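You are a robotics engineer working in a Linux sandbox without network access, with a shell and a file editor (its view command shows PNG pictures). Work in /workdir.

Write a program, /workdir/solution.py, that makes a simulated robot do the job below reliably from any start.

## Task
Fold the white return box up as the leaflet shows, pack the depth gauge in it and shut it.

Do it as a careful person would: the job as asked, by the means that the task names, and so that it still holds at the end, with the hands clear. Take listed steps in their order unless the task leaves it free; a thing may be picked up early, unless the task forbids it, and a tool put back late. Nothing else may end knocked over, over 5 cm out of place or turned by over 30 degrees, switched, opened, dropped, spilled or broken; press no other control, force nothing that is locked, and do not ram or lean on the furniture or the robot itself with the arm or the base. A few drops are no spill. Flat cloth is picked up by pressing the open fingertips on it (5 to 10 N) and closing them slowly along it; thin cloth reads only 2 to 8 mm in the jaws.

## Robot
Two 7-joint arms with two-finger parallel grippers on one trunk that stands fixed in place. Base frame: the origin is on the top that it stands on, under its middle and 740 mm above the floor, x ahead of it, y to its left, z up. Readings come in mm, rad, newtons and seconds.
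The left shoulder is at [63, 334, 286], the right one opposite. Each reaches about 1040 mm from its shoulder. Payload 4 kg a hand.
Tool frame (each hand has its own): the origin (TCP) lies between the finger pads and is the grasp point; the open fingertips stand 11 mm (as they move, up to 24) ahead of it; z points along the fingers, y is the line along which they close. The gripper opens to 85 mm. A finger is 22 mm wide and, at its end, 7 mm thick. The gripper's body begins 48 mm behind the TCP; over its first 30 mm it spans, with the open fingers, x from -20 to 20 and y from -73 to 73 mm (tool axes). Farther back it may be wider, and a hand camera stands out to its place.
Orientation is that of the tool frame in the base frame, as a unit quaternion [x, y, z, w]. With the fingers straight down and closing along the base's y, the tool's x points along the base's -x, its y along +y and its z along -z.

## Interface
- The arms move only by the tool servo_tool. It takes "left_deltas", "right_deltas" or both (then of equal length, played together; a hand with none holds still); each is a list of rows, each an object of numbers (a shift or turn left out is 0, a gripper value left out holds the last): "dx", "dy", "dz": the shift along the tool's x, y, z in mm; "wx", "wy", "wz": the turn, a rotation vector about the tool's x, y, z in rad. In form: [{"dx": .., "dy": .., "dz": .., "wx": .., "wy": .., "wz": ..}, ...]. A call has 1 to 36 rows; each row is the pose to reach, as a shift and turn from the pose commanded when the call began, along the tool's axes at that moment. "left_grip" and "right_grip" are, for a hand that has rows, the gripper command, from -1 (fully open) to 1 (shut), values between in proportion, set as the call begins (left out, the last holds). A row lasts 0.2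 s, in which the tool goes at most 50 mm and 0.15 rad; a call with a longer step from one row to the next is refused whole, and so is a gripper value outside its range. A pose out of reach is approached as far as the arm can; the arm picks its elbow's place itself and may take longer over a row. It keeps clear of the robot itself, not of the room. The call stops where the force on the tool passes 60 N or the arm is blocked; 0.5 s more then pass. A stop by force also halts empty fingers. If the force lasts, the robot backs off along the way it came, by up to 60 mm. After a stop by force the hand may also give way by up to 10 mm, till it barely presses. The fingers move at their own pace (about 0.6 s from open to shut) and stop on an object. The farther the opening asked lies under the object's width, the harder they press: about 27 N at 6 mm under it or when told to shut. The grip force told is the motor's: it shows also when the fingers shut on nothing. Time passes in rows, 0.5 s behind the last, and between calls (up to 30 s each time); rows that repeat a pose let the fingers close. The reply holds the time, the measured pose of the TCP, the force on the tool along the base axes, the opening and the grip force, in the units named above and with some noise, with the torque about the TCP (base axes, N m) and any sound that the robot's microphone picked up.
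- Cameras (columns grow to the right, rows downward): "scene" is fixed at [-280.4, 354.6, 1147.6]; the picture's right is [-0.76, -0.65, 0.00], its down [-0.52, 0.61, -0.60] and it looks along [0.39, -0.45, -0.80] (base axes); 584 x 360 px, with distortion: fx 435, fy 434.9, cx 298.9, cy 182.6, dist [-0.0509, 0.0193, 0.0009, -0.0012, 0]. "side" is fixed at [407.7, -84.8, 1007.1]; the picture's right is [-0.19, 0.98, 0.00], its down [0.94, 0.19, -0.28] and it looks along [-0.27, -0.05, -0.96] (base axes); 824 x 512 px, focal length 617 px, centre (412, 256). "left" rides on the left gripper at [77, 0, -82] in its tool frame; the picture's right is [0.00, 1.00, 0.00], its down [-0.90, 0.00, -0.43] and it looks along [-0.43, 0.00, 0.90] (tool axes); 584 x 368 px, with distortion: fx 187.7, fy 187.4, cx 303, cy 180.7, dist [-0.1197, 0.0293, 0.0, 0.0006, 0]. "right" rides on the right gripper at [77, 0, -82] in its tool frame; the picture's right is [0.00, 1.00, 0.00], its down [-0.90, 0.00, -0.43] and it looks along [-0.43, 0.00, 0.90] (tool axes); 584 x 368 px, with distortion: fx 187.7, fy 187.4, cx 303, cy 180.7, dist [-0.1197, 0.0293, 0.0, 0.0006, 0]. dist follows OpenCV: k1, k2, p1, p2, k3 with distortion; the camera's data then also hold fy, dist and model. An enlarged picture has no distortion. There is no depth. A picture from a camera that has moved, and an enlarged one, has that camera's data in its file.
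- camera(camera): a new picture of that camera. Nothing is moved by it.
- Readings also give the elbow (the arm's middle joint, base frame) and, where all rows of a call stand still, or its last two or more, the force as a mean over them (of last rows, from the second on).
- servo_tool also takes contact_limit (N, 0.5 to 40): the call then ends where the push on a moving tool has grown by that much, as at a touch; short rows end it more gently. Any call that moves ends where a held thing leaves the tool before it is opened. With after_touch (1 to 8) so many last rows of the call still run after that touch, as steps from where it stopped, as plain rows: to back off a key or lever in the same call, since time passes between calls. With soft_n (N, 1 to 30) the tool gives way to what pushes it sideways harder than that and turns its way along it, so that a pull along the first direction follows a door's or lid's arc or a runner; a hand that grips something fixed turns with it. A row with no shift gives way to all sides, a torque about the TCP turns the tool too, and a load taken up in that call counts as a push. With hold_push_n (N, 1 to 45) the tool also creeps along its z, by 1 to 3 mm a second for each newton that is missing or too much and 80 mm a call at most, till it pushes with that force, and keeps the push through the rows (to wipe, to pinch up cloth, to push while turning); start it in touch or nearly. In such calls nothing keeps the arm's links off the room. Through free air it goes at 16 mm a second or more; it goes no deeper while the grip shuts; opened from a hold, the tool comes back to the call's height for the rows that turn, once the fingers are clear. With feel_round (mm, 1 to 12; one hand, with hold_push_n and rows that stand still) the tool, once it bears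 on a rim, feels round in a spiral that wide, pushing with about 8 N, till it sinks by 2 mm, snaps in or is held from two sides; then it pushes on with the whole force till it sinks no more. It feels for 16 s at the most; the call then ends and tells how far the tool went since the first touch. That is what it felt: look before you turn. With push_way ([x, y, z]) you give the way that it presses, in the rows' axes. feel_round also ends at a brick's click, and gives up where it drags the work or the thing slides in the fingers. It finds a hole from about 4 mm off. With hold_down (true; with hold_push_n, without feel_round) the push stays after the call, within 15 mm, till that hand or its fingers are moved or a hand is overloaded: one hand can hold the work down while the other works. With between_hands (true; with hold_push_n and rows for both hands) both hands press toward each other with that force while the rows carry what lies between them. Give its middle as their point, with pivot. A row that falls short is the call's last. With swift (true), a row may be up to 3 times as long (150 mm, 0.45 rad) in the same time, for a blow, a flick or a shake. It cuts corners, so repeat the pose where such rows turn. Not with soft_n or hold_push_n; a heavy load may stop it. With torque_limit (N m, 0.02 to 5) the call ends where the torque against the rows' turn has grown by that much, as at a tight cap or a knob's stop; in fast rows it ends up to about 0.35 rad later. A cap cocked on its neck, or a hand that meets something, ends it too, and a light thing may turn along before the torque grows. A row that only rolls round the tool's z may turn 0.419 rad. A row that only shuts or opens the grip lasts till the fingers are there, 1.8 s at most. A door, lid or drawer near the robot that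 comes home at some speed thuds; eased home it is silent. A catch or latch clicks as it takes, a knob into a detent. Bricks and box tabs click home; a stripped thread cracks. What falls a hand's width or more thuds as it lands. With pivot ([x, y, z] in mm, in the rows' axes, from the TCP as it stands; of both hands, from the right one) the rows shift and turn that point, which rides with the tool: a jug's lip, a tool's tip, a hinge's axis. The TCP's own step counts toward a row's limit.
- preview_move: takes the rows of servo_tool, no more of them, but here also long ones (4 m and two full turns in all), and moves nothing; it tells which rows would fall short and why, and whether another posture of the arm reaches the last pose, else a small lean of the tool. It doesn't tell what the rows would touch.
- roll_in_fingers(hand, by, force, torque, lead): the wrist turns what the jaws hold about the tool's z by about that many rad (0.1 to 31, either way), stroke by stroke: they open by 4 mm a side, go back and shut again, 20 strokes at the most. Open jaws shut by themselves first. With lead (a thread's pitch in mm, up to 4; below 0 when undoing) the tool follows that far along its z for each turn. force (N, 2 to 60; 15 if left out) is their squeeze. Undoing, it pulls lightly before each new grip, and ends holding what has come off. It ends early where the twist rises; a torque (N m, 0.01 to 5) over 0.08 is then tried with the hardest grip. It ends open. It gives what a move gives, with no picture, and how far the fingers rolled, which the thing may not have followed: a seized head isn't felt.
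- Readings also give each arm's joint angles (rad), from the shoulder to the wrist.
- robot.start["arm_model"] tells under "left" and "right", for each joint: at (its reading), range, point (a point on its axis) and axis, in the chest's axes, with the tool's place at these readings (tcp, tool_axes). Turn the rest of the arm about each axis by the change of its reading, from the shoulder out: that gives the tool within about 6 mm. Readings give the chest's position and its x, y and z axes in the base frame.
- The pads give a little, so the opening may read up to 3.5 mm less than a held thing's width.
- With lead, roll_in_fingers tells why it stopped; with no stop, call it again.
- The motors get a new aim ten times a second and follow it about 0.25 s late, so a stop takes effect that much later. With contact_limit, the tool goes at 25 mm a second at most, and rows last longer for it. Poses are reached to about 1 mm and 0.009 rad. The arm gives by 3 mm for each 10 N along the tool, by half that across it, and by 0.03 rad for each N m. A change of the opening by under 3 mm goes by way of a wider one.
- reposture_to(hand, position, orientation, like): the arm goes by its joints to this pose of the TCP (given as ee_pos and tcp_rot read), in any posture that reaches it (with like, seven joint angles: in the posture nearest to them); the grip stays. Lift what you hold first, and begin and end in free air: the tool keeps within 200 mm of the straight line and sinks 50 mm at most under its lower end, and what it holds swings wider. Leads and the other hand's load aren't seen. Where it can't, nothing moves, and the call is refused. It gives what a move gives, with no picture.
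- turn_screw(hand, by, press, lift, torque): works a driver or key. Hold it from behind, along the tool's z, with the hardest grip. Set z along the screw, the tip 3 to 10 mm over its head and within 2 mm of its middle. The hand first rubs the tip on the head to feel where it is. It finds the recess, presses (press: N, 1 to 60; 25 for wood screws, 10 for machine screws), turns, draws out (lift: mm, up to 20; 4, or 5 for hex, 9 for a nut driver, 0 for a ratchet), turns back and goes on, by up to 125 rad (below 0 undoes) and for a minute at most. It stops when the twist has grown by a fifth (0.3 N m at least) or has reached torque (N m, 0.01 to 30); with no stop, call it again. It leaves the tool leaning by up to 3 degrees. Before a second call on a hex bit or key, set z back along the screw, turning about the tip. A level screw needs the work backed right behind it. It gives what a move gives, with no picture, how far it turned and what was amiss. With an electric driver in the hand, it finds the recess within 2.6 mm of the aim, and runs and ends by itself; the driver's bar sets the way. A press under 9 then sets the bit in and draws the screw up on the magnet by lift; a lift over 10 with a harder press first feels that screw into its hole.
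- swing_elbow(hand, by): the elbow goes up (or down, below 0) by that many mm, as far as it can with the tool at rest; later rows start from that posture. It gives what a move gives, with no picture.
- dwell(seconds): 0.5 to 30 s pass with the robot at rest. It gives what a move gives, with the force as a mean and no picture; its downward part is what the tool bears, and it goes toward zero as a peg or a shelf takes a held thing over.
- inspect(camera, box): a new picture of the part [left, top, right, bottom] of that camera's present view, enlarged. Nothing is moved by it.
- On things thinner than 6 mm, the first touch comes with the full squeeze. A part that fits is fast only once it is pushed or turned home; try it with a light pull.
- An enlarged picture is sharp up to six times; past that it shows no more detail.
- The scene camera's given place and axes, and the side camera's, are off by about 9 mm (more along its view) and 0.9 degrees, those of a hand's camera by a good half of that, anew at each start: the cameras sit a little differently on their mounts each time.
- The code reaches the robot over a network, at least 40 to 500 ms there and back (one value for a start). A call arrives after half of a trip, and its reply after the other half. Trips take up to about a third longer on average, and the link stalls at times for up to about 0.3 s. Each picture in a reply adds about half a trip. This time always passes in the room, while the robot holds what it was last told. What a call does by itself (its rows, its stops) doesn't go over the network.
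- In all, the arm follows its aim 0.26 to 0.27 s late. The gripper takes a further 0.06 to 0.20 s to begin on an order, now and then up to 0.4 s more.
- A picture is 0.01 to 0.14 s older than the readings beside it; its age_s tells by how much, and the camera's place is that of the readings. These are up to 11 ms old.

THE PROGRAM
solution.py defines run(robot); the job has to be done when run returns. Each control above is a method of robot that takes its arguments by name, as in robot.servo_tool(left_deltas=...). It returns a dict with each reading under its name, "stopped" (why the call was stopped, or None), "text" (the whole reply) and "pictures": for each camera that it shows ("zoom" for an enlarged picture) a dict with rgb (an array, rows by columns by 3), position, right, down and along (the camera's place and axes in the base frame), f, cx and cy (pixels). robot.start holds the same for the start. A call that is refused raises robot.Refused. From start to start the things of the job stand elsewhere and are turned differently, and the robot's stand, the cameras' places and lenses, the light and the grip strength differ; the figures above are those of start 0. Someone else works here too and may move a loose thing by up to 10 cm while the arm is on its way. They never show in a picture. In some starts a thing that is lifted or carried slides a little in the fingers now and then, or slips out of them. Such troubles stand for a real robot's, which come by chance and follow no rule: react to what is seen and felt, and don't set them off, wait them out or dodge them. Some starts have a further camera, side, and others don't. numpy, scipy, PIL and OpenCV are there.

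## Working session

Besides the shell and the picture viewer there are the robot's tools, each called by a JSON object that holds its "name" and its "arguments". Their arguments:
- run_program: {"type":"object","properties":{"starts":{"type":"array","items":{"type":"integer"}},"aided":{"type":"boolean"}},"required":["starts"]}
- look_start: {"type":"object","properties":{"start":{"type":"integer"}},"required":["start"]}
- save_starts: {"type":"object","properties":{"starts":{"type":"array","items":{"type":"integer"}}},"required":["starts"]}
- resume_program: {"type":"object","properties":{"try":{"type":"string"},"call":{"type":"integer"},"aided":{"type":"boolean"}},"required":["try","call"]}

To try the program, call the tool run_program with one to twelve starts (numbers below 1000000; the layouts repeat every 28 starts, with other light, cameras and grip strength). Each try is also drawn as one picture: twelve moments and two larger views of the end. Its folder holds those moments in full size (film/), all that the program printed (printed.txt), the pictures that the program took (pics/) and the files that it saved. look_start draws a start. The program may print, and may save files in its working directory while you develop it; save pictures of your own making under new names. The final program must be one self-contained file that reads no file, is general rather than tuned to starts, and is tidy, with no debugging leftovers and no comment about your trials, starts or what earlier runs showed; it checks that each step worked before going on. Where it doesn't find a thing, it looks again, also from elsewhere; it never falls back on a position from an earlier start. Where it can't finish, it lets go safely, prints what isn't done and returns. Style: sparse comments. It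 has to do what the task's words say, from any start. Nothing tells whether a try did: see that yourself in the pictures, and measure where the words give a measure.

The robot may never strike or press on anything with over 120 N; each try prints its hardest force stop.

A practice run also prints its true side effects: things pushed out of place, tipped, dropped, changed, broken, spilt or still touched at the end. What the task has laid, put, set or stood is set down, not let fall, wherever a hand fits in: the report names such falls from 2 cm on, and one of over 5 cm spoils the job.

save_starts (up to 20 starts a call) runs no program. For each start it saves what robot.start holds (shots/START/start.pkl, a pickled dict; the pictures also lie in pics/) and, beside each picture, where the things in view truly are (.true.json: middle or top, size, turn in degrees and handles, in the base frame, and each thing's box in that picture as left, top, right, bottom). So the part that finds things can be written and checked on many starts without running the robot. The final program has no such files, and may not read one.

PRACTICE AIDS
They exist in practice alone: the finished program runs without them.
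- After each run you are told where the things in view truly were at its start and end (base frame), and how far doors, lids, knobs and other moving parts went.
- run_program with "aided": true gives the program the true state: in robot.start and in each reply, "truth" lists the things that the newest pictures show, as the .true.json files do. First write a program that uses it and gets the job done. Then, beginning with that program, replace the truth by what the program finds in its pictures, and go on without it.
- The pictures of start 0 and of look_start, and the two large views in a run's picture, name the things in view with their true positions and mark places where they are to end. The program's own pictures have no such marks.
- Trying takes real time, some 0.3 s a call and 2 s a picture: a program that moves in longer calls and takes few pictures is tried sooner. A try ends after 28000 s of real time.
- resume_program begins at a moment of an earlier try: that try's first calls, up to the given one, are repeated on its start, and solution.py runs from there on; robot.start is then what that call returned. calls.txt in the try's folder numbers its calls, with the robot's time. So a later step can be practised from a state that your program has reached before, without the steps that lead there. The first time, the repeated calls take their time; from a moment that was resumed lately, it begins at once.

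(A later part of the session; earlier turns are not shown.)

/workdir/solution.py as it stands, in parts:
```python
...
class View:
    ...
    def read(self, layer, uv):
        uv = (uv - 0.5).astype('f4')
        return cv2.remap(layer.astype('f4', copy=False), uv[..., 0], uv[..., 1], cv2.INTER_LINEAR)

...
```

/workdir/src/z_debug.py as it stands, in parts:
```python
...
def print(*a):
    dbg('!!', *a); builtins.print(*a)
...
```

View /workdir/runs/093_start3007/film.png

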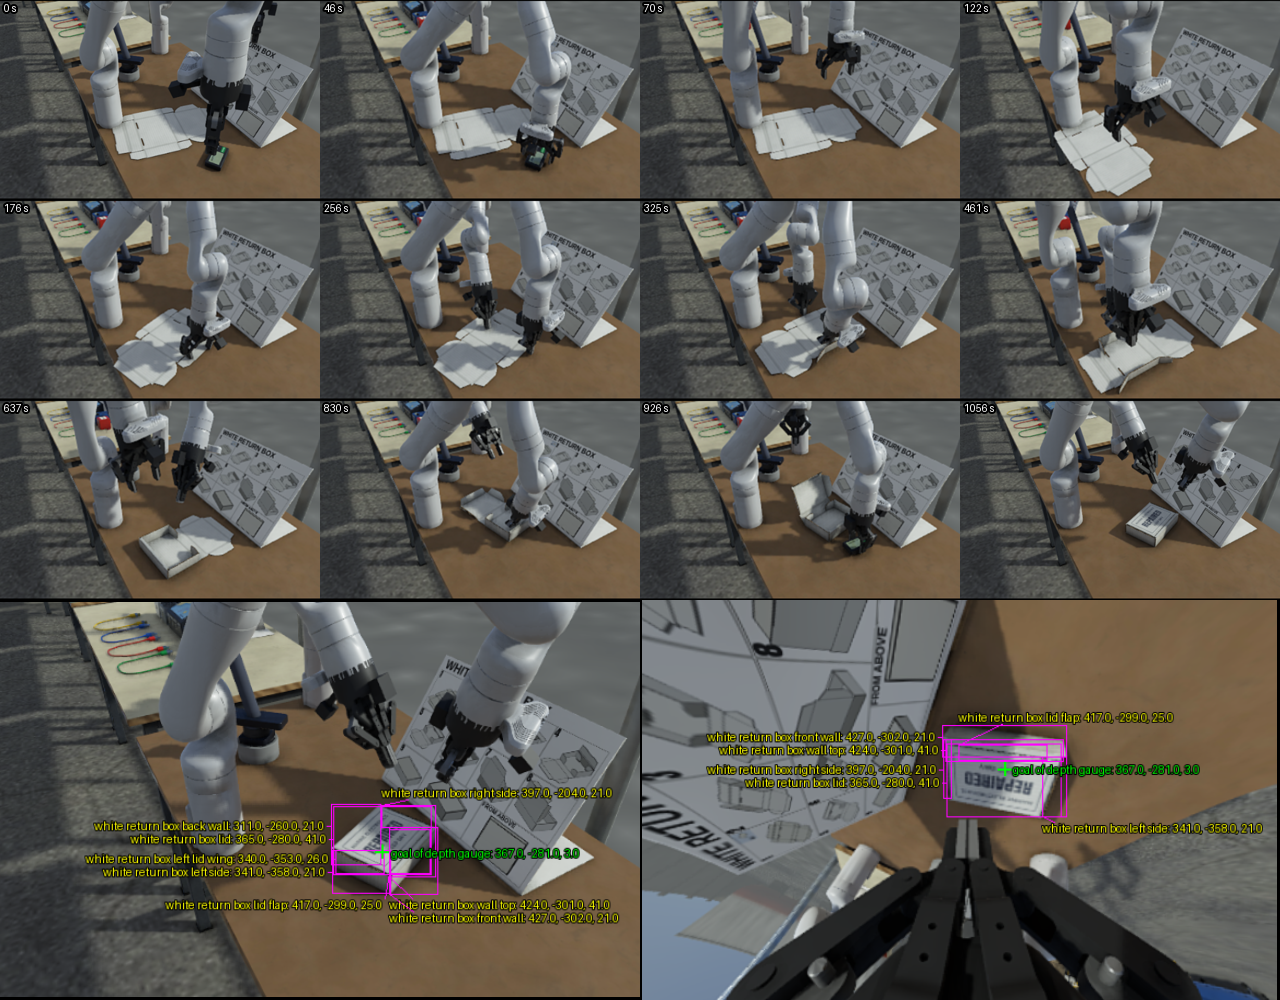

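```bash
cd /workdir && cp solution.py solution_093.py && ls runs/093_start3007 runs/093_start3007/film && sed -n 1,520p solution.py
```

```text
runs/093_start3007:
calls.txt
film
film.png
pics
printed.txt
solution.py

runs/093_start3007/film:
00_0s.png
01_46s.png
02_70s.png
03_122s.png
04_176s.png
05_256s.png
06_325s.png
07_461s.png
08_637s.png
09_830s.png
10_926s.png
11_1056s.png
"""Fold the white return box, pack the depth gauge in it and shut it.

Lengths are mm, angles degrees, forces N. The box frame has its origin under the middle of the
floor panel, X toward the right side and Y toward the lid.
"""
import itertools
import re
from collections import namedtuple
from contextlib import suppress

import cv2
import numpy as np
from numpy.lib.stride_tricks import sliding_window_view
from scipy import ndimage
from scipy.spatial.transform import Rotation

HANDS = ('left', 'right')
OTHER = {'left': 'right', 'right': 'left'}
OUTWARD = {'left': 1, 'right': -1}


class Setback(Exception):
    """A step did not work and may be tried again."""


class GiveUp(Exception):
    """The job cannot be finished."""


# ---------------------------------------------------------------- geometry

def vec(*v):
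    return np.array(v, float)


def norm(v):
    return np.sqrt(np.einsum('...i,...i->...', v, v))


def unit(v):
    return v / np.maximum(norm(v), 1e-9)[..., None]


def cs(deg):
    return np.cos(np.radians(deg)), np.sin(np.radians(deg))


def wrap(deg):
    return (deg + 180) % 360 - 180


def bearing(v):
    return np.degrees(np.arctan2(v[..., 1], v[..., 0]))


def rot(v):
    return Rotation.from_rotvec(v).as_matrix()


def rot_log(R):
    return Rotation.from_matrix(R).as_rotvec()


def rot_z(deg):
    c, s = cs(np.asarray(deg, float))
    o = np.zeros_like(c)
    return np.stack([c, -s, o, s, c, o, o, o, o + 1], -1).reshape(c.shape + (3, 3))


def tool(heading, lean=(0, 0)):
    """Fingers down, the camera toward heading, the hand leaning toward +x and +y by lean."""
    z = unit(vec(-np.tan(np.radians(lean[0])), -np.tan(np.radians(lean[1])), -1))
    x = vec(*cs(heading), 0)
    x = unit(x - z * (x @ z))
    return np.stack([x, np.cross(z, x), z], 1)


def finger_reach(opening):
    return 24.1 - 55 * (1 - np.sqrt(1 - ((opening / 2 - 5) / 57.15) ** 2))


def tip_at(point, R, tip=(0, 0, 24)):
    """The tool pose that puts that tip of the fingers on the point."""
    return np.asarray(point, float) - R @ vec(*tip), R


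def finger(point, heading, lean=(0, 0)):
    return tip_at(point, tool(heading, lean))


def raised(pose, dz):
    return pose[0] + vec(0, 0, dz), pose[1]


def above(pose, z):
    return raised(pose, max(0, z - pose[0][2]))


def stacked(poses):
    return np.array([p for p, _ in poses]), np.array([R for _, R in poses])


def offset(place, origin):
    """The shift and the shorter turn from one place (x, y, yaw) to another."""
    change = place - origin
    return np.where([False, False, True], wrap(change), change)


def place_points(place, points):
    return points @ np.swapaxes(rot_z(place[..., 2]), -1, -2) + (place * vec(1, 1, 0))[..., None, :]


def place_pose(place, pose):
    """A pose in the box frame, seen from the base; place may be an array of places."""
    B = rot_z(place[..., 2])
    return B @ pose[0] + place * vec(1, 1, 0), B @ pose[1]


def box_pose(place, pose):
    B = rot_z(place[2]).T
    return B @ (pose[0] - place * vec(1, 1, 0)), B @ pose[1]


# ---------------------------------------------------------------- arms

UPPER_ARM, FOREARM, WRIST = 420.8, 314.3, 309.5
HAND_BALLS = vec((0, 0, 5, 20), (0, 42, -45, 30), (0, -42, -45, 30), (0, 0, -100, 45), (77, 0, -90, 33),
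                 (-55, 0, -115, 28), (0, 0, -170, 45), (0, 0, -240, 45), (0, 0, -WRIST, 52))
ELBOW_PLAY = vec(*[0] * 9, 5, 12, 20, 25, 20, 12, 5, 0)
FOOT, MAST = 47, 22
FOOT_HEIGHTS = vec(110, 340, 340)


class Arms:
    def __init__(self, robot):
        self.robot = robot
        self.state = robot.start
        chest = vec(*robot.start['chest position'])
        self.shoulder = {}
        for h in HANDS:
            points = robot.start['arm_model'][h]['point']
            self.shoulder[h] = chest + vec(*points[0][:2], points[1][2])
        self.feet = vec((0, 0), *(s[:2] for s in self.shoulder.values()))
        self.aim = {h: self.pose(h) for h in HANDS}
        self.opening = {h: 85 for h in HANDS}
        self.barred = {h: [] for h in HANDS}
        self.heard = ''

    def note(self, reply):
        if 'left_ee_pos' in reply:
            self.state = reply
        return reply

    def pose(self, h):
        return vec(*self.state[h + '_ee_pos']), Rotation.from_quat(self.state[h + '_tcp_rot']).as_matrix()

    def force(self, h):
        return vec(*self.state.get(h + '_mean force', self.state[h + '_contact_force']))

    def gap(self, h):
        return self.state[h + '_opening']

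    def deltas(self, h, poses):
        p0, R0 = self.aim[h]
        return [dict(zip(('dx', 'dy', 'dz', 'wx', 'wy', 'wz'), map(float, (*R0.T @ (p - p0), *rot_log(R0.T @ R)))))
                for p, R in poses]

    def move(self, paths, step=45, turn=0.14, hold=0, grip=None, laden=False, **options):
        """Play the hands' lists of poses together; raises Setback where they are stopped or fall short."""
        count = max(map(len, paths.values()))
        paths = {h: [self.aim[h]] + p + p[-1:] * (count - len(p)) for h, p in paths.items()}
        rows = {h: [] for h in paths}
        for i in range(count):
            legs = {h: (p[i + 1][0] - p[i][0], rot_log(p[i][1].T @ p[i + 1][1])) for h, p in paths.items()}
            n = int(np.ceil(max(max(norm(d) / step, norm(w) / turn, 1e-3) for d, w in legs.values())))
            for h, (d, w) in legs.items():
                rows[h] += [(paths[h][i][0] + d * k / n, paths[h][i][1] @ rot(w * k / n)) for k in range(1, n + 1)]
        for h in rows:
            rows[h] += rows[h][-1:] * hold
        self.opening.update(grip or {})
        total = len(next(iter(rows.values())))
        for part in np.array_split(np.arange(total), -(-total // 36)):
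            args = dict(options)
            for h in rows:
                args[h + '_deltas'] = self.deltas(h, [rows[h][k] for k in part])
                args[h + '_grip'] = float(np.clip(1 - self.opening[h] / 42.5, -1, 1))
            reply = self.note(self.robot.servo_tool(**args))
            self.heard += reply.get('heard') or ''
            self.aim.update({h: rows[h][part[-1]] for h in rows})
            if reply['stopped'] or 'out of reach' in reply['text']:
                wanted, rest = dict(self.aim), re.search(r'row (\d+).*left the tool', reply['stopped'] or '')
                self.settle(*HANDS)
                for h in re.findall(r'(left|right) hand out of reach', reply['text']):
                    self.bar(h, self.aim[h])
                if laden or not rest:
                    raise Setback(reply['stopped'] or 'a pose was out of reach')
                # Card that slips from between the fingers ends a call too, and relaxes both arms.
                rest = {h: rows[h][part[0] + int(rest[1]):] or rows[h][-1:] for h in rows}
                return self.move({h: rest.get(h, [wanted[h]]) for h in HANDS}, step, turn, 2, **options)

    def bar(self, h, pose):
        self.barred[h].append(self.balls(h, *pose)[0][:9, :2])

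    def settle(self, *hands):
        """In free air, take the measured pose as the commanded one."""
        for h in hands:
            self.aim[h] = self.pose(h)

    def balls(self, h, p, R):
        """Spheres (centres, radii) that cover the hand and the arm, with the elbow up."""
        hand = p[..., None, :] + HAND_BALLS[:, :3] @ np.swapaxes(R, -1, -2)
        S, wrist = self.shoulder[h], hand[..., -1, :]
        span = np.clip(norm(wrist - S), 150, 730)[..., None]
        u = unit(wrist - S)
        along = (UPPER_ARM ** 2 - FOREARM ** 2 + span ** 2) / (2 * span)
        up = unit(vec(0, 0, 1) - u * u[..., 2:])
        elbow = S + u * along + up * np.sqrt(np.maximum(UPPER_ARM ** 2 - along ** 2, 0))
        links = [a + (b - a) * t for a, b in ((wrist, elbow), (elbow, S)) for t in (.25, .5, .75, 1)]
        return np.concatenate([hand, np.stack(links, -2)], -2), np.r_[HAND_BALLS[:, 3], [50] * 8]

    def drift(self, h):
        return self.balls(h, *self.pose(h))[0][12] - self.state[h + '_elbow']

    def twisted(self, h):
        """Whether the arm has left its plain posture, for which all reaches are worked out."""
        joints = self.state[h + '_joint angles']
        return norm(self.drift(h)) > 140 or abs(joints[2]) > 1.5 or abs(joints[4]) > 2.3

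    def lift_elbow(self, h):
        """The elbow drifts aside as the arm works; put it back on top."""
        drift = self.drift(h)
        if norm(drift) > 45 and drift[2] > 2:
            with suppress(self.robot.Refused):
                self.note(self.robot.swing_elbow(hand=h, by=float(drift[2] + 3)))
            self.settle(h)

    def roll(self, h, p, R):
        """The camera's heading round the tool, counted from the way the arm reaches out."""
        x, z = R[..., 0], R[..., 2]
        level = x - (z - vec(0, 0, 1)) * x[..., 2:] / (z[..., 2:] - 1)
        return wrap(bearing(level) - bearing(p - z * WRIST - self.shoulder[h]))

    def ease(self, h, p, R, centres, radii):
        """How far (about mm) a pose is from the arm's limits and the robot's own feet."""
        wrist, elbow = centres[..., 8, :], centres[..., 12, :]
        span = norm(wrist - self.shoulder[h])
        bend = np.degrees(np.arccos(np.clip(np.sum(unit(wrist - elbow) * R[..., 2], -1), -1, 1)))
        beside = norm(centres[..., :13, None, :2] - self.feet) - [0, *(25 * (g != h) for g in HANDS)]
        feet = np.maximum(beside - FOOT, centres[..., :13, None, 2] - FOOT_HEIGHTS).min(-1)
        pillars = np.minimum(feet, beside[..., 0] - MAST) - radii[:13] - 8
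        roll = abs(self.roll(h, p, R))
        return np.min([span - 252, 710 - span, 2.5 * (113 - bend), 1.5 * (172 - roll), pillars.min(-1)], 0)

    def apart(self, poses, skip=0):
        """The clearance between the two arms; skip leaves out so many spheres of both hands."""
        (a, ra), (b, rb) = (self.balls(h, *poses[h]) for h in HANDS)
        gaps = norm(a[..., :, None, :] - b[..., None, :, :]) - (ra + ELBOW_PLAY)[:, None] - rb - ELBOW_PLAY
        gaps[..., :skip, :skip] = 1e3
        return gaps.min((-1, -2))

    def swing(self, h, start, goal, count, bulge=0):
        """Poses along an arc round the shoulder that never rolls the wrist through its stop."""
        S, ends = self.shoulder[h], []
        for p, R in (start, goal):
            lean = np.cross(vec(0, 0, -1), R[:, 2])
            lean = unit(lean) * np.arcsin(min(1, norm(lean)))
            heading = bearing(rot(-lean) @ R[:, 0])
            out = bearing(p - R[:, 2] * WRIST - S)
            ends.append(vec(norm((p - S)[:2]), bearing(p - S), p[2], *lean[:2], out + wrap(heading - out)))
        poses = []
        for t in np.linspace(0, 1, count + 1)[1:]:
            r, a, z, lx, ly, heading = ends[0] + (ends[1] - ends[0]) * t
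            spot = S[:2] + (r + bulge * np.sin(np.pi * t)) * vec(*cs(a))
            poses.append((vec(*spot, z), rot(vec(lx, ly, 0)) @ tool(heading)))
        return poses

    def straighten(self, h, pose):
        """Take the pose in the plain posture with the elbow up."""
        side = -OUTWARD[h]
        out, roll = np.radians(bearing(pose[0] - self.shoulder[h])), np.radians(self.roll(h, *pose))
        try:
            self.note(self.robot.reposture_to(hand=h, position=pose[0].tolist(),
                                              like=[side * out, .2, 0, 1.5, 0, 1.4, side * roll],
                                              orientation=Rotation.from_matrix(pose[1]).as_quat().tolist()))
        except self.robot.Refused:
            self.move({h: self.swing(h, self.aim[h], pose, 8)}, hold=2)
        self.settle(h)


# ---------------------------------------------------------------- the card

CARD = 3.0
HALF_X, HALF_Y, WALL = 81.5, 61.5, 39.0
EAR_Y, TOP_Y, INNER_Y, INNER_END = 58.2, 100.5, 107.4, 145.5
LID_Y, FLAP_Y, WING_X, WING = 101.0, 213.7, 77.2, 30.5
BACK = LID_Y - HALF_Y
SIDES = {-1: 'left', 1: 'right'}
GAUGE = vec(92, 52, 19)
SQUARE = 96  # no hinge stays bent farther than this


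def panels():
    """name: (parent, outline when flat); the first edge of an outline is its hinge."""
    def across(*half):
        return [(-half[0][0], half[0][1]), *half, *[(-x, y) for x, y in half[:0:-1]]]

    table = {
        'floor': (None, across((HALF_X, -HALF_Y), (HALF_X, HALF_Y))),
        'front': ('floor', across((HALF_X, -HALF_Y), (HALF_X, -TOP_Y))),
        'top': ('front', across((79.5, -TOP_Y), (79.5, -INNER_Y))),
        'inner': ('top', across((79.5, -INNER_Y), (76, -INNER_END))),
        'back': ('floor', across((HALF_X, HALF_Y), (HALF_X, LID_Y))),
        'lid': ('back', across((WING_X, LID_Y), (WING_X, FLAP_Y))),
        'flap': ('lid', across((72.5, FLAP_Y), (61, 244.7))),
    }
    right = {
        'side': ('floor', [(HALF_X, -EAR_Y), (HALF_X, EAR_Y), (120.5, EAR_Y), (120.5, -EAR_Y)]),
        'front ear': ('side', [(84, -EAR_Y), (119, -EAR_Y), (119, -89), (108.7, -108.8), (84, -108.8)]),
        'back ear': ('side', [(84, EAR_Y), (119, EAR_Y), (119, 85), (108.7, 105.3), (84, 105.3)]),
        'wing': ('lid', [(WING_X, 107), (WING_X, 208), (107.7, 196.3), (107.7, 142.5), (100.5, 125), (88, 112)]),
    }
    for sx, side in SIDES.items():
        for name, (parent, outline) in right.items():
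            mirrored = [(sx * x, y) for x, y in outline]
            table[f'{side} {name}'] = f'{side} side' if parent == 'side' else parent, mirrored
    return {name: (parent, vec(*outline)) for name, (parent, outline) in table.items()}


class Card:
    """The blank as hinged slabs, with points along their rims to match with pictures."""

    def __init__(self):
        self.panels = panels()
        self.names = list(self.panels)
        self.slabs, self.axes, rim = [], [], []
        for i, (name, (parent, outline)) in enumerate(self.panels.items()):
            ends = np.roll(outline, -1, 0)
            ways = unit(ends - outline)
            out = ways[:, ::-1] * vec(1, -1)
            out *= np.sign(np.sum(out * (outline - outline.mean(0)), 1))[:, None]
            hinges = [o[:2] for n, (p, o) in self.panels.items() if p == name or (n == name and parent)]
            folded = [any(abs((h - a) @ o).max() < 0.1 for h in hinges) for a, o in zip(outline, out)]
            self.slabs.append((np.r_[np.c_[out, np.zeros(len(out))], [(0, 0, 1), (0, 0, -1)]],
                               np.r_[np.sum(out * outline, 1), CARD, 0], np.r_[folded, 1, 1]))
            self.axes.append(np.cross(vec(*-out[0], 0), vec(0, 0, 1)))
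            for a, b, way in zip(outline, ends, ways):
                count = int(norm(b - a) / 6)
                rim += [(i, *(a + (b - a) * (k + .5) / count), z, *way, 0) for k in range(count) for z in (0, CARD)]
        rim = vec(*rim)
        self.owner, self.rim, self.ways = rim[:, 0].astype(int), rim[:, 1:4], rim[:, 4:]

    def hanging_on(self, hinge):
        children = [name for name, (parent, _) in self.panels.items() if parent == hinge]
        return sum(map(self.hanging_on, children), [self.names.index(hinge)])

    def frames(self, place, folds):
        """Each panel's turn and shift from the flat blank to the base frame."""
        done = {None: (rot_z(place[2]), vec(*place[:2], 0))}
        for (name, (parent, outline)), axis in zip(self.panels.items(), self.axes):
            R, t = done[parent]
            Q, hinge = rot(axis * np.radians(folds.get(name, 0))), vec(*outline[0], CARD / 2)
            done[name] = R @ Q, t + R @ (hinge - Q @ hinge)
        return np.array([done[n][0] for n in self.names]), np.array([done[n][1] for n in self.names])

    def rim_points(self, frames, pick):
        R, t = (f[self.owner[pick]] for f in frames)
        return np.einsum('nij,nj->ni', R, self.rim[pick]) + t, np.einsum('nij,nj->ni', R, self.ways[pick])

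    def outline(self, place, folds):
        return self.rim_points(self.frames(place, folds), slice(None, None, 10))[0]

    def shadow(self, place, folds):
        """Points on the table under the card."""
        patch = ground(place, (280, 280), 8)
        return patch[np.isfinite(self.cast(self.frames(place, folds), vec(*place[:2], 5000), patch)[0])]

    def cast(self, frames, eye, targets):
        """Along rays from the eye: the share of the way to the first panel, and whether it is white there."""
        rays = np.ascontiguousarray((targets - eye).reshape(-1, 3).T, 'f4')
        depth, white = np.full(rays.shape[1], np.inf), np.zeros(rays.shape[1])
        for (normals, offsets, colour), R, t in zip(self.slabs, *frames):
            normals = normals @ R.T
            rate = normals.astype('f4') @ rays
            reach = (offsets + normals @ (t - eye)).astype('f4')[:, None] / np.where(rate == 0, 1e-9, rate)
            entries = np.where(rate < 0, reach, -np.inf)
            entry = entries.max(0)
            hit = (entry < np.where(rate >= 0, reach, np.inf).min(0)) & (entry > 0) & (entry < depth)
            depth[hit], white[hit] = entry[hit], colour[entries[:, hit].argmax(0)]
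        return depth.reshape(targets.shape[:-1]), white.reshape(targets.shape[:-1])


# ---------------------------------------------------------------- seeing

Fit = namedtuple('Fit', 'place folds share matches')


class View:
    """One picture of a hand's camera, in colour measures that shadows hardly change."""

    def __init__(self, picture, hand, eyes):
        self.picture, self.hand, self.eyes = picture, hand, eyes
        self.axes = vec(picture['right'], picture['down'], picture['along'])
        rgb = picture['rgb'].astype('f4')
        soft = cv2.GaussianBlur(rgb, (0, 0), 0.8)
        logs = np.log(soft + 3)
        hue = logs[..., 0] - logs[..., 2]
        if hand not in eyes.brown:
            lit = hue[soft.max(2) > 45]
            eyes.brown[hand] = np.median(lit[lit > np.percentile(lit, 96) - 0.12])
        brown = eyes.brown[hand]
        self.hue = hue - brown
        self.light = soft.mean(2)
        self.green = logs[..., 1] - (logs[..., 0] + logs[..., 2]) / 2
        self.pale = (rgb[..., 1] + rgb[..., 2]) / 2 - rgb[..., 0] * (np.exp(-brown) + np.exp(0.06 - brown / 2)) / 2
        self.wood = np.clip((self.hue + 0.3) / 0.1, 0, 1) * (abs(self.green - 0.06) < 0.16)
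        self.bare = self.wood * (self.hue > -0.12) * (self.light > 45)
        self.white = np.clip((-0.28 - self.hue) / 0.1, 0, 1) * np.clip((self.light - 40) / 25, 0, 1)

    def eye(self):
        return vec(*self.picture['position']) + self.eyes.mount[self.hand][:3] @ self.axes

    def project(self, points, mount=None):
        c, m = self.picture, self.eyes.mount[self.hand] if mount is None else mount
        q = ((points - vec(*c['position'])) @ self.axes.T - m[:3]) @ rot(np.radians(m[3:]))
        z = np.maximum(q[..., 2], 1e-3)
        x, y = q[..., 0] / z, q[..., 1] / z
        r2 = np.minimum(x * x + y * y, 6)
        k1, k2, p1, p2, k3 = c.get('dist', [0] * 5)
        k = 1 + k1 * r2 + k2 * r2 ** 2 + k3 * r2 ** 3
        uv = np.stack([c['f'] * (x * k + 2 * p1 * x * y + p2 * (r2 + 2 * x * x)) + c['cx'],
                       c.get('fy', c['f']) * (y * k + 2 * p2 * x * y + p1 * (r2 + 2 * y * y)) + c['cy']], -1)
        return np.where((r2 < 6)[..., None], uv, -1e3)

    def read(self, layer, uv):
        uv = (uv - 0.5).astype('f4')
        return cv2.remap(layer.astype('f4', copy=False), uv[..., 0], uv[..., 1], cv2.INTER_LINEAR)

    def plan(self, layer, grid):
        return self.read(layer, self.project(grid))


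def ground(centre, half, cell, z=0.0):
    x, y = (centre[k] + np.arange(-half[k], half[k] + 1e-6, cell) for k in (0, 1))
    return np.stack(np.broadcast_arrays(x[:, None], y[None, :], z), -1)


def blend(folds, usual, share):
    return {**folds, **{n: min(SQUARE, share * a + (1 - share) * folds.get(n, 0)) for n, a in usual.items()}}


def best_match(layers, patterns, grid, turns):
    """Slide and turn the patterns over the layers; gives (score, x, y, turn) of the best fit."""
    best, mid = (-np.inf,), (len(patterns[0]) - 1) // 2
    layers = [cv2.copyMakeBorder(a.astype('f4'), mid, mid, mid, mid, cv2.BORDER_CONSTANT) for a in layers]
    for turn in turns:
        M = cv2.getRotationMatrix2D((mid, mid), float(turn), 1)
        score = sum(cv2.matchTemplate(a, cv2.warpAffine(p.astype('f4'), M, p.shape), cv2.TM_CCORR)
                    for a, p in zip(layers, patterns))
        at = np.unravel_index(score.argmax(), score.shape)
        best = max(best, (float(score[at]), *grid[at][:2], float(turn)))
    return best


def rim_pattern(mask, width):
    """Weights that sum to one just inside the mask, and to minus one just outside."""
    inside = mask & (ndimage.distance_transform_edt(mask) <= width)
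    outside = ~mask & (ndimage.distance_transform_edt(~mask) <= width)
    return inside / max(inside.sum(), 1) - outside / max(outside.sum(), 1)


class Eyes:
    def __init__(self, arms):
        self.arms, self.card, self.brown = arms, Card(), {}
        self.mount = {h: np.zeros(6) for h in (*HANDS, 'scene')}
        self.certainty = np.diag(np.tile(vec(4, 4, 5, .5, .5, .5), 2) ** -2)

    def look(self, h):
        return View(self.arms.note(self.arms.robot.camera(camera=h))['pictures'][h], h, self)

    def search(self, views, place, folds, half, turns, cell=4):
        """The box's rough place, within half of the given one; gives its score too."""
        frames = self.card.frames(place, folds)
        patch, grid = ground(place, (280, 280), cell), ground(place, (half + 280, half + 280), cell)
        layers = [v.plan(v.white - v.wood, grid) / 2 / len(views) for v in views]
        patterns = [rim_pattern(np.isfinite(self.card.cast(frames, v.eye(), patch)[0]), 14 / cell) for v in views]
        if not any(folds.values()):
            layers, patterns = [np.clip(sum(layers) * len(views), -.5, .5)], patterns[:1]
        score, x, y, turn = best_match(layers, patterns, grid, turns)
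        return vec(x, y, wrap(place[2] + turn)), score

    def home_in(self, views, place, folds, half, turns):
        """Tall parts seem to shift farther than they do, so a long way is gone in steps."""
        for _ in range(4):
            way = offset(self.search(views, place, folds, half, turns)[0], place)
            if norm(way[:2]) < 10:
                return place + way
            place, half, turns = place + way * (.7, .7, 1), 30 + 0.5 * norm(way[:2]), range(-12, 13, 3)
        return place

    def colours(self, views, place, folds):
        """How many pixels within the card's outline show the table, and how many show white."""
        points = self.card.rim_points(self.card.frames(place, folds), slice(None))[0]
        counts = vec(0, 1)
        for v in views:
            uv, mask = v.project(points), np.zeros(v.hue.shape, 'u1')
            for i in range(len(self.card.names)):
                corners = uv[(self.card.owner == i) & (uv[:, 0] > -1e3)]
                if len(corners) > 4:
                    cv2.fillPoly(mask, [corners[::2].astype('i4')], 1)
            mask = cv2.erode(mask, np.ones((3, 3))) > 0
            counts += v.bare[mask].sum(), v.white[mask].sum()
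        return counts

    def bare(self, views, place, folds):
        table, white = self.colours(views, place, folds)
        return table / (table + white)

    def support(self, views, place, folds, hinges=('floor',)):
        """How well the pictures bear out the panels that hang on these hinges."""
        frames = self.card.frames(place, folds)
```

```bash
cd /workdir && grep -n "#\|print(" solution.py | cut -c1-170; grep -n -i "start [0-9]\|trial\|earlier run\|debug\|TODO" solution.py; python3 - <<'E'
import ast,re,collections
s=open('solution.py').read()
t=ast.parse(s)
names=[n.name for n in ast.walk(t) if isinstance(n,(ast.FunctionDef,ast.ClassDef))]
for n in t.body:
    if isinstance(n,ast.Assign):
        names+=[x.id for tg in n.targets for x in ast.walk(tg) if isinstance(x,ast.Name)]
    if isinstance(n,(ast.Import,ast.ImportFrom)):
        names+=[a.asname or a.name for a in n.names]
print('unused:',[n for n in set(names) if len(re.findall(r'\b'+n+r'\b',s))<2])
E
```

```text
30:# ---------------------------------------------------------------- geometry
124:# ---------------------------------------------------------------- arms
197:                # Card that slips from between the fingers ends a call too, and relaxes both arms.
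290:# ---------------------------------------------------------------- the card
299:SQUARE = 96  # no hinge stays bent farther than this
392:# ---------------------------------------------------------------- seeing
667:        # The scene camera sees behind things, but counts only if it too tells the table from the floor.
675:        # A wall may stand close behind the side that the things are on.
680:        # The leaflet leans back from its front edge.
698:# ---------------------------------------------------------------- planning
768:        self.slipped = []  # spots at which a hand has just failed to take the box along
979:# ---------------------------------------------------------------- the steps
985:    sequel = None  # a step that has to follow without the box being moved
1303:        # A light touch on each wing keeps the box from creeping once it is no longer held down.
1416:# ---------------------------------------------------------------- the job
1426:    # ---- moving in the box frame
1523:    # ---- looking
1604:    # ---- the gauge
1721:    # ---- the box
1812:                print(f'{step.name}: {why}')
1840:        print('The box is folded, packed and shut.')
1843:        print(f'Stopped: {why}. Not done: {", ".join(step.name for step in steps)}.')
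604:            trials = [x] + list(x + 0.01 * np.eye(len(x)))
605:            frames = [frames_of(y) if k == 0 or k > 12 else None for k, y in enumerate(trials)]
609:                                         * normal[good], 1) for y, f in zip(trials, frames)])
unused: ['run']
```

{"name": "run_program", "arguments": {"starts": [3012,3013,3014,3015,3016,3017,3018,3019,3020,3021,3022,3023]}}

```text
start 3012: the program ran to its end; ended at 1109 s after 548 calls; force stops 0; side effects: none; picture: runs/094_start3012/film.png
truly, at the start (base frame, mm): white return box middle [368.0, 405.0, 2.0], turned -56.0 degrees; depth gauge middle [50.0, 154.0, 10.0], turned 60.0 degrees; white return box inside top [369.0, 406.0, 3.0], turned -56.0 degrees; leaflet middle [518.0, 186.0, 133.0], turned -132.0 degrees; white return box left back ear middle [379.0, 534.0, 2.0], turned to 0.0 degrees (shut 90.0, open 0.0); white return box left side middle [312.0, 490.0, 2.0], turned to 0.0 degrees (shut 90.0, open 0.0); white return box left lid wing middle [450.0, 570.0, 2.0], turned to 0.0 degrees (shut 90.0, open 0.0); white return box back wall middle [436.0, 450.0, 2.0], turned to -0.0 degrees (shut 90.0, open 0.0); white return box lid middle [499.0, 492.0, 2.0], turned to -0.0 degrees (shut 90.0, open 0.0); white return box left front ear middle [243.0, 444.0, 2.0], turned to -0.0 degrees (shut 90.0, open 0.0); white return box front wall middle [300.0, 360.0, 2.0], turned to -0.0 degrees (shut 90.0, open 0.0); white return box lid flap middle [559.0, 532.0, 2.0], turned to 0.0 degrees (shut 90.0, open 0.0); white return box right back ear middle [491.0, 366.0, 2.0], turned to 0.0 degrees (shut 90.0, open 0.0); white return box wall top middle [281.0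, 348.0, 2.0], turned to -0.0 degrees (shut 90.0, open 0.0); white return box right lid wing middle [552.0, 418.0, 2.0], turned to 0.0 degrees (shut 90.0, open 0.0); white return box right side middle [424.0, 321.0, 2.0], turned to 0.0 degrees (shut 90.0, open 0.0)
truly, at the end (base frame, mm): white return box middle [345.0, 319.0, 2.0], turned 119.0 degrees; depth gauge middle [354.0, 316.0, 13.0], turned -55.0 degrees; white return box inside top [344.0, 319.0, 3.0], turned 119.0 degrees; white return box lid middle [341.0, 317.0, 40.0], turned to 90.1 degrees (shut 90.0, open 0.0); white return box wall top middle [396.0, 348.0, 41.0], turned to 86.5 degrees (shut 90.0, open 0.0); white return box lid flap middle [390.0, 345.0, 24.0], turned to 90.2 degrees (shut 90.0, open 0.0); white return box back wall middle [292.0, 289.0, 21.0], turned to 90.6 degrees (shut 90.0, open 0.0); white return box inner wall middle [393.0, 346.0, 22.0], turned to 92.5 degrees (shut 90.0, open 0.0); white return box right lid wing middle [305.0, 386.0, 26.0], turned to 87.1 degrees (shut 90.0, open 0.0); white return box left lid wing middle [381.0, 250.0, 26.0], turned to 86.9 degrees (shut 90.0, open 0.0); white return box front wall middle [399.0, 350.0, 21.0], turned to 89.2 degrees (shut 90.0, open 0.0); white return box left back ear middle [324.0, 239.0, 21.0], turned to 90.0 degrees (shut 90.0, open 0.0); white return box right back ear middle [265.0, 342.0, 21.0], turned to 90.0 degrees (shut 90.0, open 0.0); white return box right side middle [305.0, 390.0, 21.0], turned to 89.7 degrees (shut 90.0, open 0.0); white return box left side middle [385.0, 248.0, 21.0], turned to 88.9 degrees (shut 90.0, open 0.0); white return box left front ear middle [424.0, 298.0, 21.0],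 turned to 89.5 degrees (shut 90.0, open 0.0)
truly, parts that move: white return box left back ear turns from 90 (shut) to 0 (open) degrees: 0 at the start, -68.6 to 145.1 on the way, 90 at the end; white return box left side turns from 90 (shut) to 0 (open) degrees: 0 at the start, 0 to 158.1 on the way, 88.9 at the end; white return box left lid wing turns from 90 (shut) to 0 (open) degrees: 0 at the start, 0 to 115.6 on the way, 86.9 at the end; white return box back wall turns from 90 (shut) to 0 (open) degrees: -0 at the start, -0.2 to 90.7 on the way, 90.6 at the end; white return box lid turns from 90 (shut) to 0 (open) degrees: -0 at the start, -0.3 to 90.1 on the way, 90.1 at the end; white return box left front ear turns from 90 (shut) to 0 (open) degrees: -0 at the start, -68.6 to 151.1 on the way, 89.5 at the end; white return box front wall turns from 90 (shut) to 0 (open) degrees: -0 at the start, -0 to 91.6 on the way, 89.2 at the end; white return box lid flap turns from 90 (shut) to 0 (open) degrees: 0 at the start, 0 to 129.4 on the way, 90.2 at the end
The box is folded, packed and shut.

start 3013: the program ran to its end; ended at 1123 s after 550 calls; force stops 0; side effects: none; picture: runs/094_start3013/film.png
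truly, at the start (base frame, mm): white return box middle [173.0, -65.0, 2.0], turned 143.0 degrees; depth gauge middle [131.0, 129.0, 10.0], turned 55.0 degrees; white return box inside top [172.0, -66.0, 3.0], turned 143.0 degrees; white return box left front ear middle [303.0, -60.0, 2.0], turned to -0.0 degrees (shut 90.0, open 0.0); white return box left side middle [254.0, -126.0, 2.0], turned to 0.0 degrees (shut 90.0, open 0.0); white return box left back ear middle [205.0, -190.0, 2.0], turned to 0.0 degrees (shut 90.0, open 0.0); white return box inner wall middle [250.0, 36.0, 2.0], turned to 0.0 degrees (shut 90.0, open 0.0); white return box wall top middle [236.0, 18.0, 2.0], turned to -0.0 degrees (shut 90.0, open 0.0); white return box front wall middle [222.0, 0.0, 2.0], turned to -0.0 degrees (shut 90.0, open 0.0); white return box left lid wing middle [149.0, -247.0, 2.0], turned to 0.0 degrees (shut 90.0, open 0.0); white return box back wall middle [124.0, -130.0, 2.0], turned to -0.0 degrees (shut 90.0, open 0.0); white return box right front ear middle [143.0, 62.0, 2.0], turned to -0.0 degrees (shut 90.0, open 0.0)
truly, at the end (base frame, mm): white return box middle [257.0, 34.0, 2.0], turned -21.0 degrees; depth gauge middle [254.0, 35.0, 13.0], turned -18.0 degrees; white return box inside top [258.0, 35.0, 3.0], turned -21.0 degrees; white return box lid middle [259.0, 38.0, 38.0], turned to 91.5 degrees (shut 90.0, open 0.0); white return box wall top middle [236.0, -21.0, 41.0], turned to 86.1 degrees (shut 90.0, open 0.0); white return box back wall middle [279.0, 91.0, 21.0], turned to 90.6 degrees (shut 90.0, open 0.0); white return box lid flap middle [239.0, -15.0, 21.0], turned to 88.8 degrees (shut 90.0, open 0.0); white return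 box inner wall middle [238.0, -18.0, 22.0], turned to 92.9 degrees (shut 90.0, open 0.0); white return box right lid wing middle [331.0, 9.0, 24.0], turned to 87.0 degrees (shut 90.0, open 0.0); white return box front wall middle [235.0, -24.0, 21.0], turned to 89.2 degrees (shut 90.0, open 0.0); white return box left lid wing middle [185.0, 63.0, 24.0], turned to 87.0 degrees (shut 90.0, open 0.0); white return box right back ear middle [333.0, 67.0, 21.0], turned to 90.0 degrees (shut 90.0, open 0.0); white return box left back ear middle [222.0, 109.0, 21.0], turned to 90.0 degrees (shut 90.0, open 0.0); white return box right side middle [334.0, 5.0, 21.0], turned to 89.2 degrees (shut 90.0, open 0.0); white return box left side middle [181.0, 62.0, 21.0], turned to 89.2 degrees (shut 90.0, open 0.0); white return box right front ear middle [290.0, -41.0, 21.0], turned to 89.5 degrees (shut 90.0, open 0.0)
truly, parts that move: white return box left front ear turns from 90 (shut) to 0 (open) degrees: -0 at the start, -74.5 to 149.3 on the way, 89.5 at the end; white return box left side turns from 90 (shut) to 0 (open) degrees: 0 at the start, -0.1 to 159.6 on the way, 89.2 at the end; white return box left back ear turns from 90 (shut) to 0 (open) degrees: 0 at the start, -74.5 to 146.1 on the way, 90 at the end; white return box inner wall turns from 90 (shut) to 0 (open) degrees: 0 at the start, 0 to 110.2 on the way, 92.9 at the end; white return box wall top turns from 90 (shut) to 0 (open) degrees: -0 at the start, -0 to 138.4 on the way, 86.1 at the end; white return box front wall turns from 90 (shut) to 0 (open) degrees: -0 at the start, -0.1 to 90.8 on the way, 89.2 at the end; white return box left lid wing turns from 90 (shut) to 0 (open) degrees: 0 at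 the start, 0 to 114 on the way, 87 at the end; white return box back wall turns from 90 (shut) to 0 (open) degrees: -0 at the start, -0.2 to 90.7 on the way, 90.6 at the end
The box is folded, packed and shut.

start 3014: the program ran to its end; ended at 1309 s after 522 calls; force stops 1, the hardest at 60 N; side effects: none; picture: runs/094_start3014/film.png
truly, at the start (base frame, mm): white return box middle [214.0, -99.0, 2.0], turned 86.0 degrees; depth gauge middle [235.0, 80.0, 10.0], turned -135.0 degrees; white return box inside top [212.0, -99.0, 3.0], turned 86.0 degrees; white return box right front ear middle [303.0, -5.0, 2.0], turned to -0.0 degrees (shut 90.0, open 0.0); white return box left front ear middle [289.0, -206.0, 2.0], turned to -0.0 degrees (shut 90.0, open 0.0); white return box inner wall middle [340.0, -108.0, 2.0], turned to -0.0 degrees (shut 90.0, open 0.0); white return box wall top middle [318.0, -107.0, 2.0], turned to -0.0 degrees (shut 90.0, open 0.0); white return box right side middle [221.0, 2.0, 2.0], turned to 0.0 degrees (shut 90.0, open 0.0); white return box front wall middle [295.0, -105.0, 2.0], turned to -0.0 degrees (shut 90.0, open 0.0); white return box left side middle [206.0, -200.0, 2.0], turned to 0.0 degrees (shut 90.0, open 0.0); white return box right back ear middle [141.0, 7.0, 2.0], turned to 0.0 degrees (shut 90.0, open 0.0)
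truly, at the end (base frame, mm): white return box middle [257.0, 35.0, 2.0], turned -21.0 degrees; depth gauge middle [258.0, 34.0, 13.0], turned 159.0 degrees; white return box inside top [257.0, 37.0, 3.0], turned -21.0 degrees; white return box lid middle [258.0, 39.0, 39.0], turned to 90.5 degrees (shut 90.0, open 0.0); white return box wall top middle [236.0, -20.0, 41.0], turned to 83.5 degrees (shut 90.0, open 0.0); white return box lid flap middle [239.0, -13.0, 23.0], turned to 89.8 degrees (shut 90.0, open 0.0); white return box back wall middle [278.0, 93.0, 21.0], turned to 90.6 degrees (shut 90.0, open 0.0); white return box inner wall middle [238.0, -16.0, 22.0], turned to 95.4 degrees (shut 90.0, open 0.0); white return box right lid wing middle [330.0, 10.0, 25.0], turned to 86.9 degrees (shut 90.0, open 0.0); white return box front wall middle [235.0, -23.0, 21.0], turned to 89.2 degrees (shut 90.0, open 0.0); white return box left lid wing middle [185.0, 65.0, 25.0], turned to 86.9 degrees (shut 90.0, open 0.0); white return box right back ear middle [333.0, 69.0, 21.0], turned to 90.0 degrees (shut 90.0, open 0.0); white return box left back ear middle [221.0, 111.0, 21.0], turned to 90.0 degrees (shut 90.0, open 0.0); white return box right side middle [333.0, 7.0, 21.0], turned to 89.0 degrees (shut 90.0, open 0.0); white return box left side middle [180.0, 64.0, 21.0], turned to 89.0 degrees (shut 90.0, open 0.0); white return box right front ear middle [290.0, -40.0, 21.0], turned to 89.5 degrees (shut 90.0, open 0.0)
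truly, parts that move: white return box right front ear turns from 90 (shut) to 0 (open) degrees: -0 at the start, -56.7 to 152.5 on the way, 89.5 at the end; white return box left front ear turns from 90 (shut) to 0 (open) degrees: -0 at the start, -44.9 to 149.8 on the way, 89.5 at the end; white return box inner wall turns from 90 (shut) to 0 (open) degrees: -0 at the start, -0 to 107.2 on the way, 95.4 at the end; white return box wall top turns from 90 (shut) to 0 (open) degrees: -0 at the start, -0.2 to 139.3 on the way, 83.5 at the end; white return box right side turns from 90 (shut) to 0 (open) degrees: 0 at the start, 0 to 154.9 on the way, 89 at the end; white return box front wall turns from 90 (shut) to 0 (open) degrees: -0 at the start, -0.1 to 90.9 on the way, 89.2 at the end; white return box left side turns from 90 (shut) to 0 (open) degrees: 0 at the start, -0.1 to 151.4 on the way, 89 at the end; white return box right back ear turns from 90 (shut) to 0 (open) degrees: 0 at the start, -56.7 to 147.8 on the way, 90 at the end
right side: stopped in row 12 (right hand): the force on the tool passed its limit at 60 N (the readings are from after the stop); the commanded pose is now the measured one
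The box is folded, packed and shut.

start 3015: the program ran to its end; ended at 1058 s after 447 calls; force stops 0; side effects: none; picture: runs/094_start3015/film.png
truly, at the start (base frame, mm): white return box middle [159.0, -108.0, 2.0], turned 52.0 degrees; depth gauge middle [152.0, 104.0, 10.0], turned -115.0 degrees; white return box inside top [158.0, -107.0, 3.0], turned 52.0 degrees; white return box inner wall middle [259.0, -186.0, 2.0], turned to 0.0 degrees (shut 90.0, open 0.0); white return box right front ear middle [286.0, -79.0, 2.0], turned to -0.0 degrees (shut 90.0, open 0.0); white return box wall top middle [241.0, -172.0, 2.0], turned to -0.0 degrees (shut 90.0, open 0.0); white return box right side middle [221.0, -28.0, 2.0], turned to 0.0 degrees (shut 90.0, open 0.0); white return box front wall middle [223.0, -158.0, 2.0], turned to -0.0 degrees (shut 90.0, open 0.0); white return box left front ear middle [161.0, -238.0, 2.0], turned to -0.0 degrees (shut 90.0, open 0.0); white return box right back ear middle [158.0, 21.0, 2.0], turned to 0.0 degrees (shut 90.0, open 0.0)
truly, at the end (base frame, mm): white return box middle [298.0, -5.0, 2.0], turned -11.0 degrees; depth gauge middle [291.0, -11.0, 13.0], turned 168.0 degrees; white return box inside top [298.0, -3.0, 3.0], turned -11.0 degrees; white return box lid middle [299.0, 0.0, 37.0], turned to 92.8 degrees (shut 90.0, open 0.0); white return box wall top middle [286.0, -62.0, 41.0], turned to 84.1 degrees (shut 90.0, open 0.0); white return box back wall middle [310.0, 56.0, 21.0], turned to 90.6 degrees (shut 90.0, open 0.0); white return box inner wall middle [287.0, -58.0, 22.0], turned to 94.8 degrees (shut 90.0, open 0.0); white return box lid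 flap middle [288.0, -55.0, 19.0], turned to 87.6 degrees (shut 90.0, open 0.0); white return box front wall middle [286.0, -65.0, 21.0], turned to 89.2 degrees (shut 90.0, open 0.0); white return box right lid wing middle [375.0, -17.0, 23.0], turned to 87.1 degrees (shut 90.0, open 0.0); white return box left lid wing middle [222.0, 14.0, 23.0], turned to 87.1 degrees (shut 90.0, open 0.0); white return box right back ear middle [368.0, 41.0, 21.0], turned to 90.0 degrees (shut 90.0, open 0.0); white return box left back ear middle [251.0, 64.0, 21.0], turned to 90.0 degrees (shut 90.0, open 0.0); white return box right side middle [378.0, -21.0, 21.0], turned to 89.4 degrees (shut 90.0, open 0.0); white return box left side middle [218.0, 11.0, 21.0], turned to 89.4 degrees (shut 90.0, open 0.0); white return box right front ear middle [343.0, -73.0, 21.0], turned to 89.5 degrees (shut 90.0, open 0.0)
truly, parts that move: white return box inner wall turns from 90 (shut) to 0 (open) degrees: 0 at the start, 0 to 107.9 on the way, 94.8 at the end; white return box right front ear turns from 90 (shut) to 0 (open) degrees: -0 at the start, -69.6 to 147.9 on the way, 89.5 at the end; white return box wall top turns from 90 (shut) to 0 (open) degrees: -0 at the start, -0 to 137.5 on the way, 84.1 at the end; white return box right side turns from 90 (shut) to 0 (open) degrees: 0 at the start, 0 to 158.2 on the way, 89.4 at the end; white return box front wall turns from 90 (shut) to 0 (open) degrees: -0 at the start, -0.1 to 90.8 on the way, 89.2 at the end; white return box left front ear turns from 90 (shut) to 0 (open) degrees: -0 at the start, -70.1 to 149.5 on the way, 89.5 at the end; white return box right back ear turns from 90 (shut) to 0 (open) degrees: 0 at the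 start, -69.5 to 149.7 on the way, 90 at the end; white return box left side turns from 90 (shut) to 0 (open) degrees: 0 at the start, -0.1 to 158.3 on the way, 89.4 at the end
The box is folded, packed and shut.

start 3016: the program ran to its end; ended at 916 s after 416 calls; force stops 0; side effects: none; picture: runs/094_start3016/film.png
truly, at the start (base frame, mm): white return box middle [494.0, 324.0, 2.0], turned 138.0 degrees; depth gauge middle [735.0, 380.0, 10.0], turned 127.0 degrees; white return box inside top [492.0, 323.0, 3.0], turned 138.0 degrees; leaflet middle [299.0, 518.0, 133.0], turned 27.0 degrees; white return box lid flap middle [340.0, 154.0, 2.0], turned to 0.0 degrees (shut 90.0, open 0.0); white return box left lid wing middle [455.0, 144.0, 2.0], turned to 0.0 degrees (shut 90.0, open 0.0); white return box lid middle [388.0, 207.0, 2.0], turned to -0.0 degrees (shut 90.0, open 0.0); white return box left back ear middle [515.0, 197.0, 2.0], turned to 0.0 degrees (shut 90.0, open 0.0); white return box right lid wing middle [319.0, 266.0, 2.0], turned to 0.0 degrees (shut 90.0, open 0.0); white return box back wall middle [439.0, 264.0, 2.0], turned to -0.0 degrees (shut 90.0, open 0.0); white return box right front ear middle [474.0, 453.0, 2.0], turned to -0.0 degrees (shut 90.0, open 0.0); white return box right side middle [418.0, 392.0, 2.0], turned to 0.0 degrees (shut 90.0, open 0.0); white return box right back ear middle [365.0, 332.0, 2.0], turned to 0.0 degrees (shut 90.0, open 0.0); white return box left side middle [569.0, 256.0, 2.0], turned to 0.0 degrees (shut 90.0, open 0.0); white return box inner wall middle [578.0, 418.0, 2.0], turned to 0.0 degrees (shut 90.0, open 0.0); white return box wall top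 middle [563.0, 401.0, 2.0], turned to -0.0 degrees (shut 90.0, open 0.0)
truly, at the end (base frame, mm): white return box middle [376.0, 143.0, 2.0], turned -160.0 degrees; depth gauge middle [374.0, 144.0, 13.0], turned -160.0 degrees; white return box inside top [377.0, 141.0, 3.0], turned -160.0 degrees; white return box lid middle [377.0, 139.0, 40.0], turned to 90.3 degrees (shut 90.0, open 0.0); white return box wall top middle [356.0, 198.0, 41.0], turned to 83.4 degrees (shut 90.0, open 0.0); white return box lid flap middle [358.0, 191.0, 23.0], turned to 90.0 degrees (shut 90.0, open 0.0); white return box back wall middle [397.0, 85.0, 21.0], turned to 90.6 degrees (shut 90.0, open 0.0); white return box inner wall middle [357.0, 194.0, 22.0], turned to 95.5 degrees (shut 90.0, open 0.0); white return box right lid wing middle [304.0, 114.0, 25.0], turned to 86.9 degrees (shut 90.0, open 0.0); white return box left lid wing middle [450.0, 167.0, 25.0], turned to 86.9 degrees (shut 90.0, open 0.0); white return box front wall middle [355.0, 201.0, 21.0], turned to 89.2 degrees (shut 90.0, open 0.0); white return box right back ear middle [340.0, 68.0, 21.0], turned to 90.0 degrees (shut 90.0, open 0.0); white return box left back ear middle [452.0, 109.0, 21.0], turned to 90.0 degrees (shut 90.0, open 0.0); white return box right side middle [299.0, 115.0, 21.0], turned to 88.9 degrees (shut 90.0, open 0.0); white return box left side middle [453.0, 171.0, 21.0], turned to 88.9 degrees (shut 90.0, open 0.0); white return box right front ear middle [302.0, 178.0, 21.0], turned to 89.5 degrees (shut 90.0, open 0.0)
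truly, parts that move: white return box lid flap turns from 90 (shut) to 0 (open) degrees: 0 at the start, -0.1 to 127.4 on the way, 90 at the end; white return box left lid wing turns from 90 (shut) to 0 (open) degrees: 0 at the start, 0 to 110.9 on the way, 86.9 at the end; white return box lid turns from 90 (shut) to 0 (open) degrees: -0 at the start, -0.2 to 90.3 on the way, 90.3 at the end; white return box left back ear turns from 90 (shut) to 0 (open) degrees: 0 at the start, -29.6 to 149.8 on the way, 90 at the end; white return box right lid wing turns from 90 (shut) to 0 (open) degrees: 0 at the start, 0 to 111.4 on the way, 86.9 at the end; white return box back wall turns from 90 (shut) to 0 (open) degrees: -0 at the start, -0.2 to 90.7 on the way, 90.6 at the end; white return box right front ear turns from 90 (shut) to 0 (open) degrees: -0 at the start, -68.8 to 147.8 on the way, 89.5 at the end; white return box right side turns from 90 (shut) to 0 (open) degrees: 0 at the start, 0 to 158.3 on the way, 88.9 at the end
The box is folded, packed and shut.

start 3017: the program ran to its end; ended at 1044 s after 456 calls; force stops 0; side effects: none; picture: runs/094_start3017/film.png
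truly, at the start (base frame, mm): white return box middle [211.0, -120.0, 2.0], turned 62.0 degrees; depth gauge middle [298.0, 75.0, 10.0], turned 51.0 degrees; white return box inside top [210.0, -119.0, 3.0], turned 62.0 degrees; white return box inner wall middle [323.0, -180.0, 2.0], turned to 0.0 degrees (shut 90.0, open 0.0); white return box wall top middle [303.0, -169.0, 2.0], turned to -0.0 degrees (shut 90.0, open 0.0); white return box left front ear middle [236.0, -248.0, 2.0], turned to -0.0 degrees (shut 90.0, open 0.0); white return box front wall middle [283.0, -159.0, 2.0], turned to -0.0 degrees (shut 90.0, open 0.0); white return box right front ear middle [332.0, -70.0, 2.0], turned to -0.0 degrees (shut 90.0, open 0.0); white return box left side middle [163.0, -209.0, 2.0], turned to 0.0 degrees (shut 90.0, open 0.0); white return box right side middle [259.0, -31.0, 2.0], turned to 0.0 degrees (shut 90.0, open 0.0)
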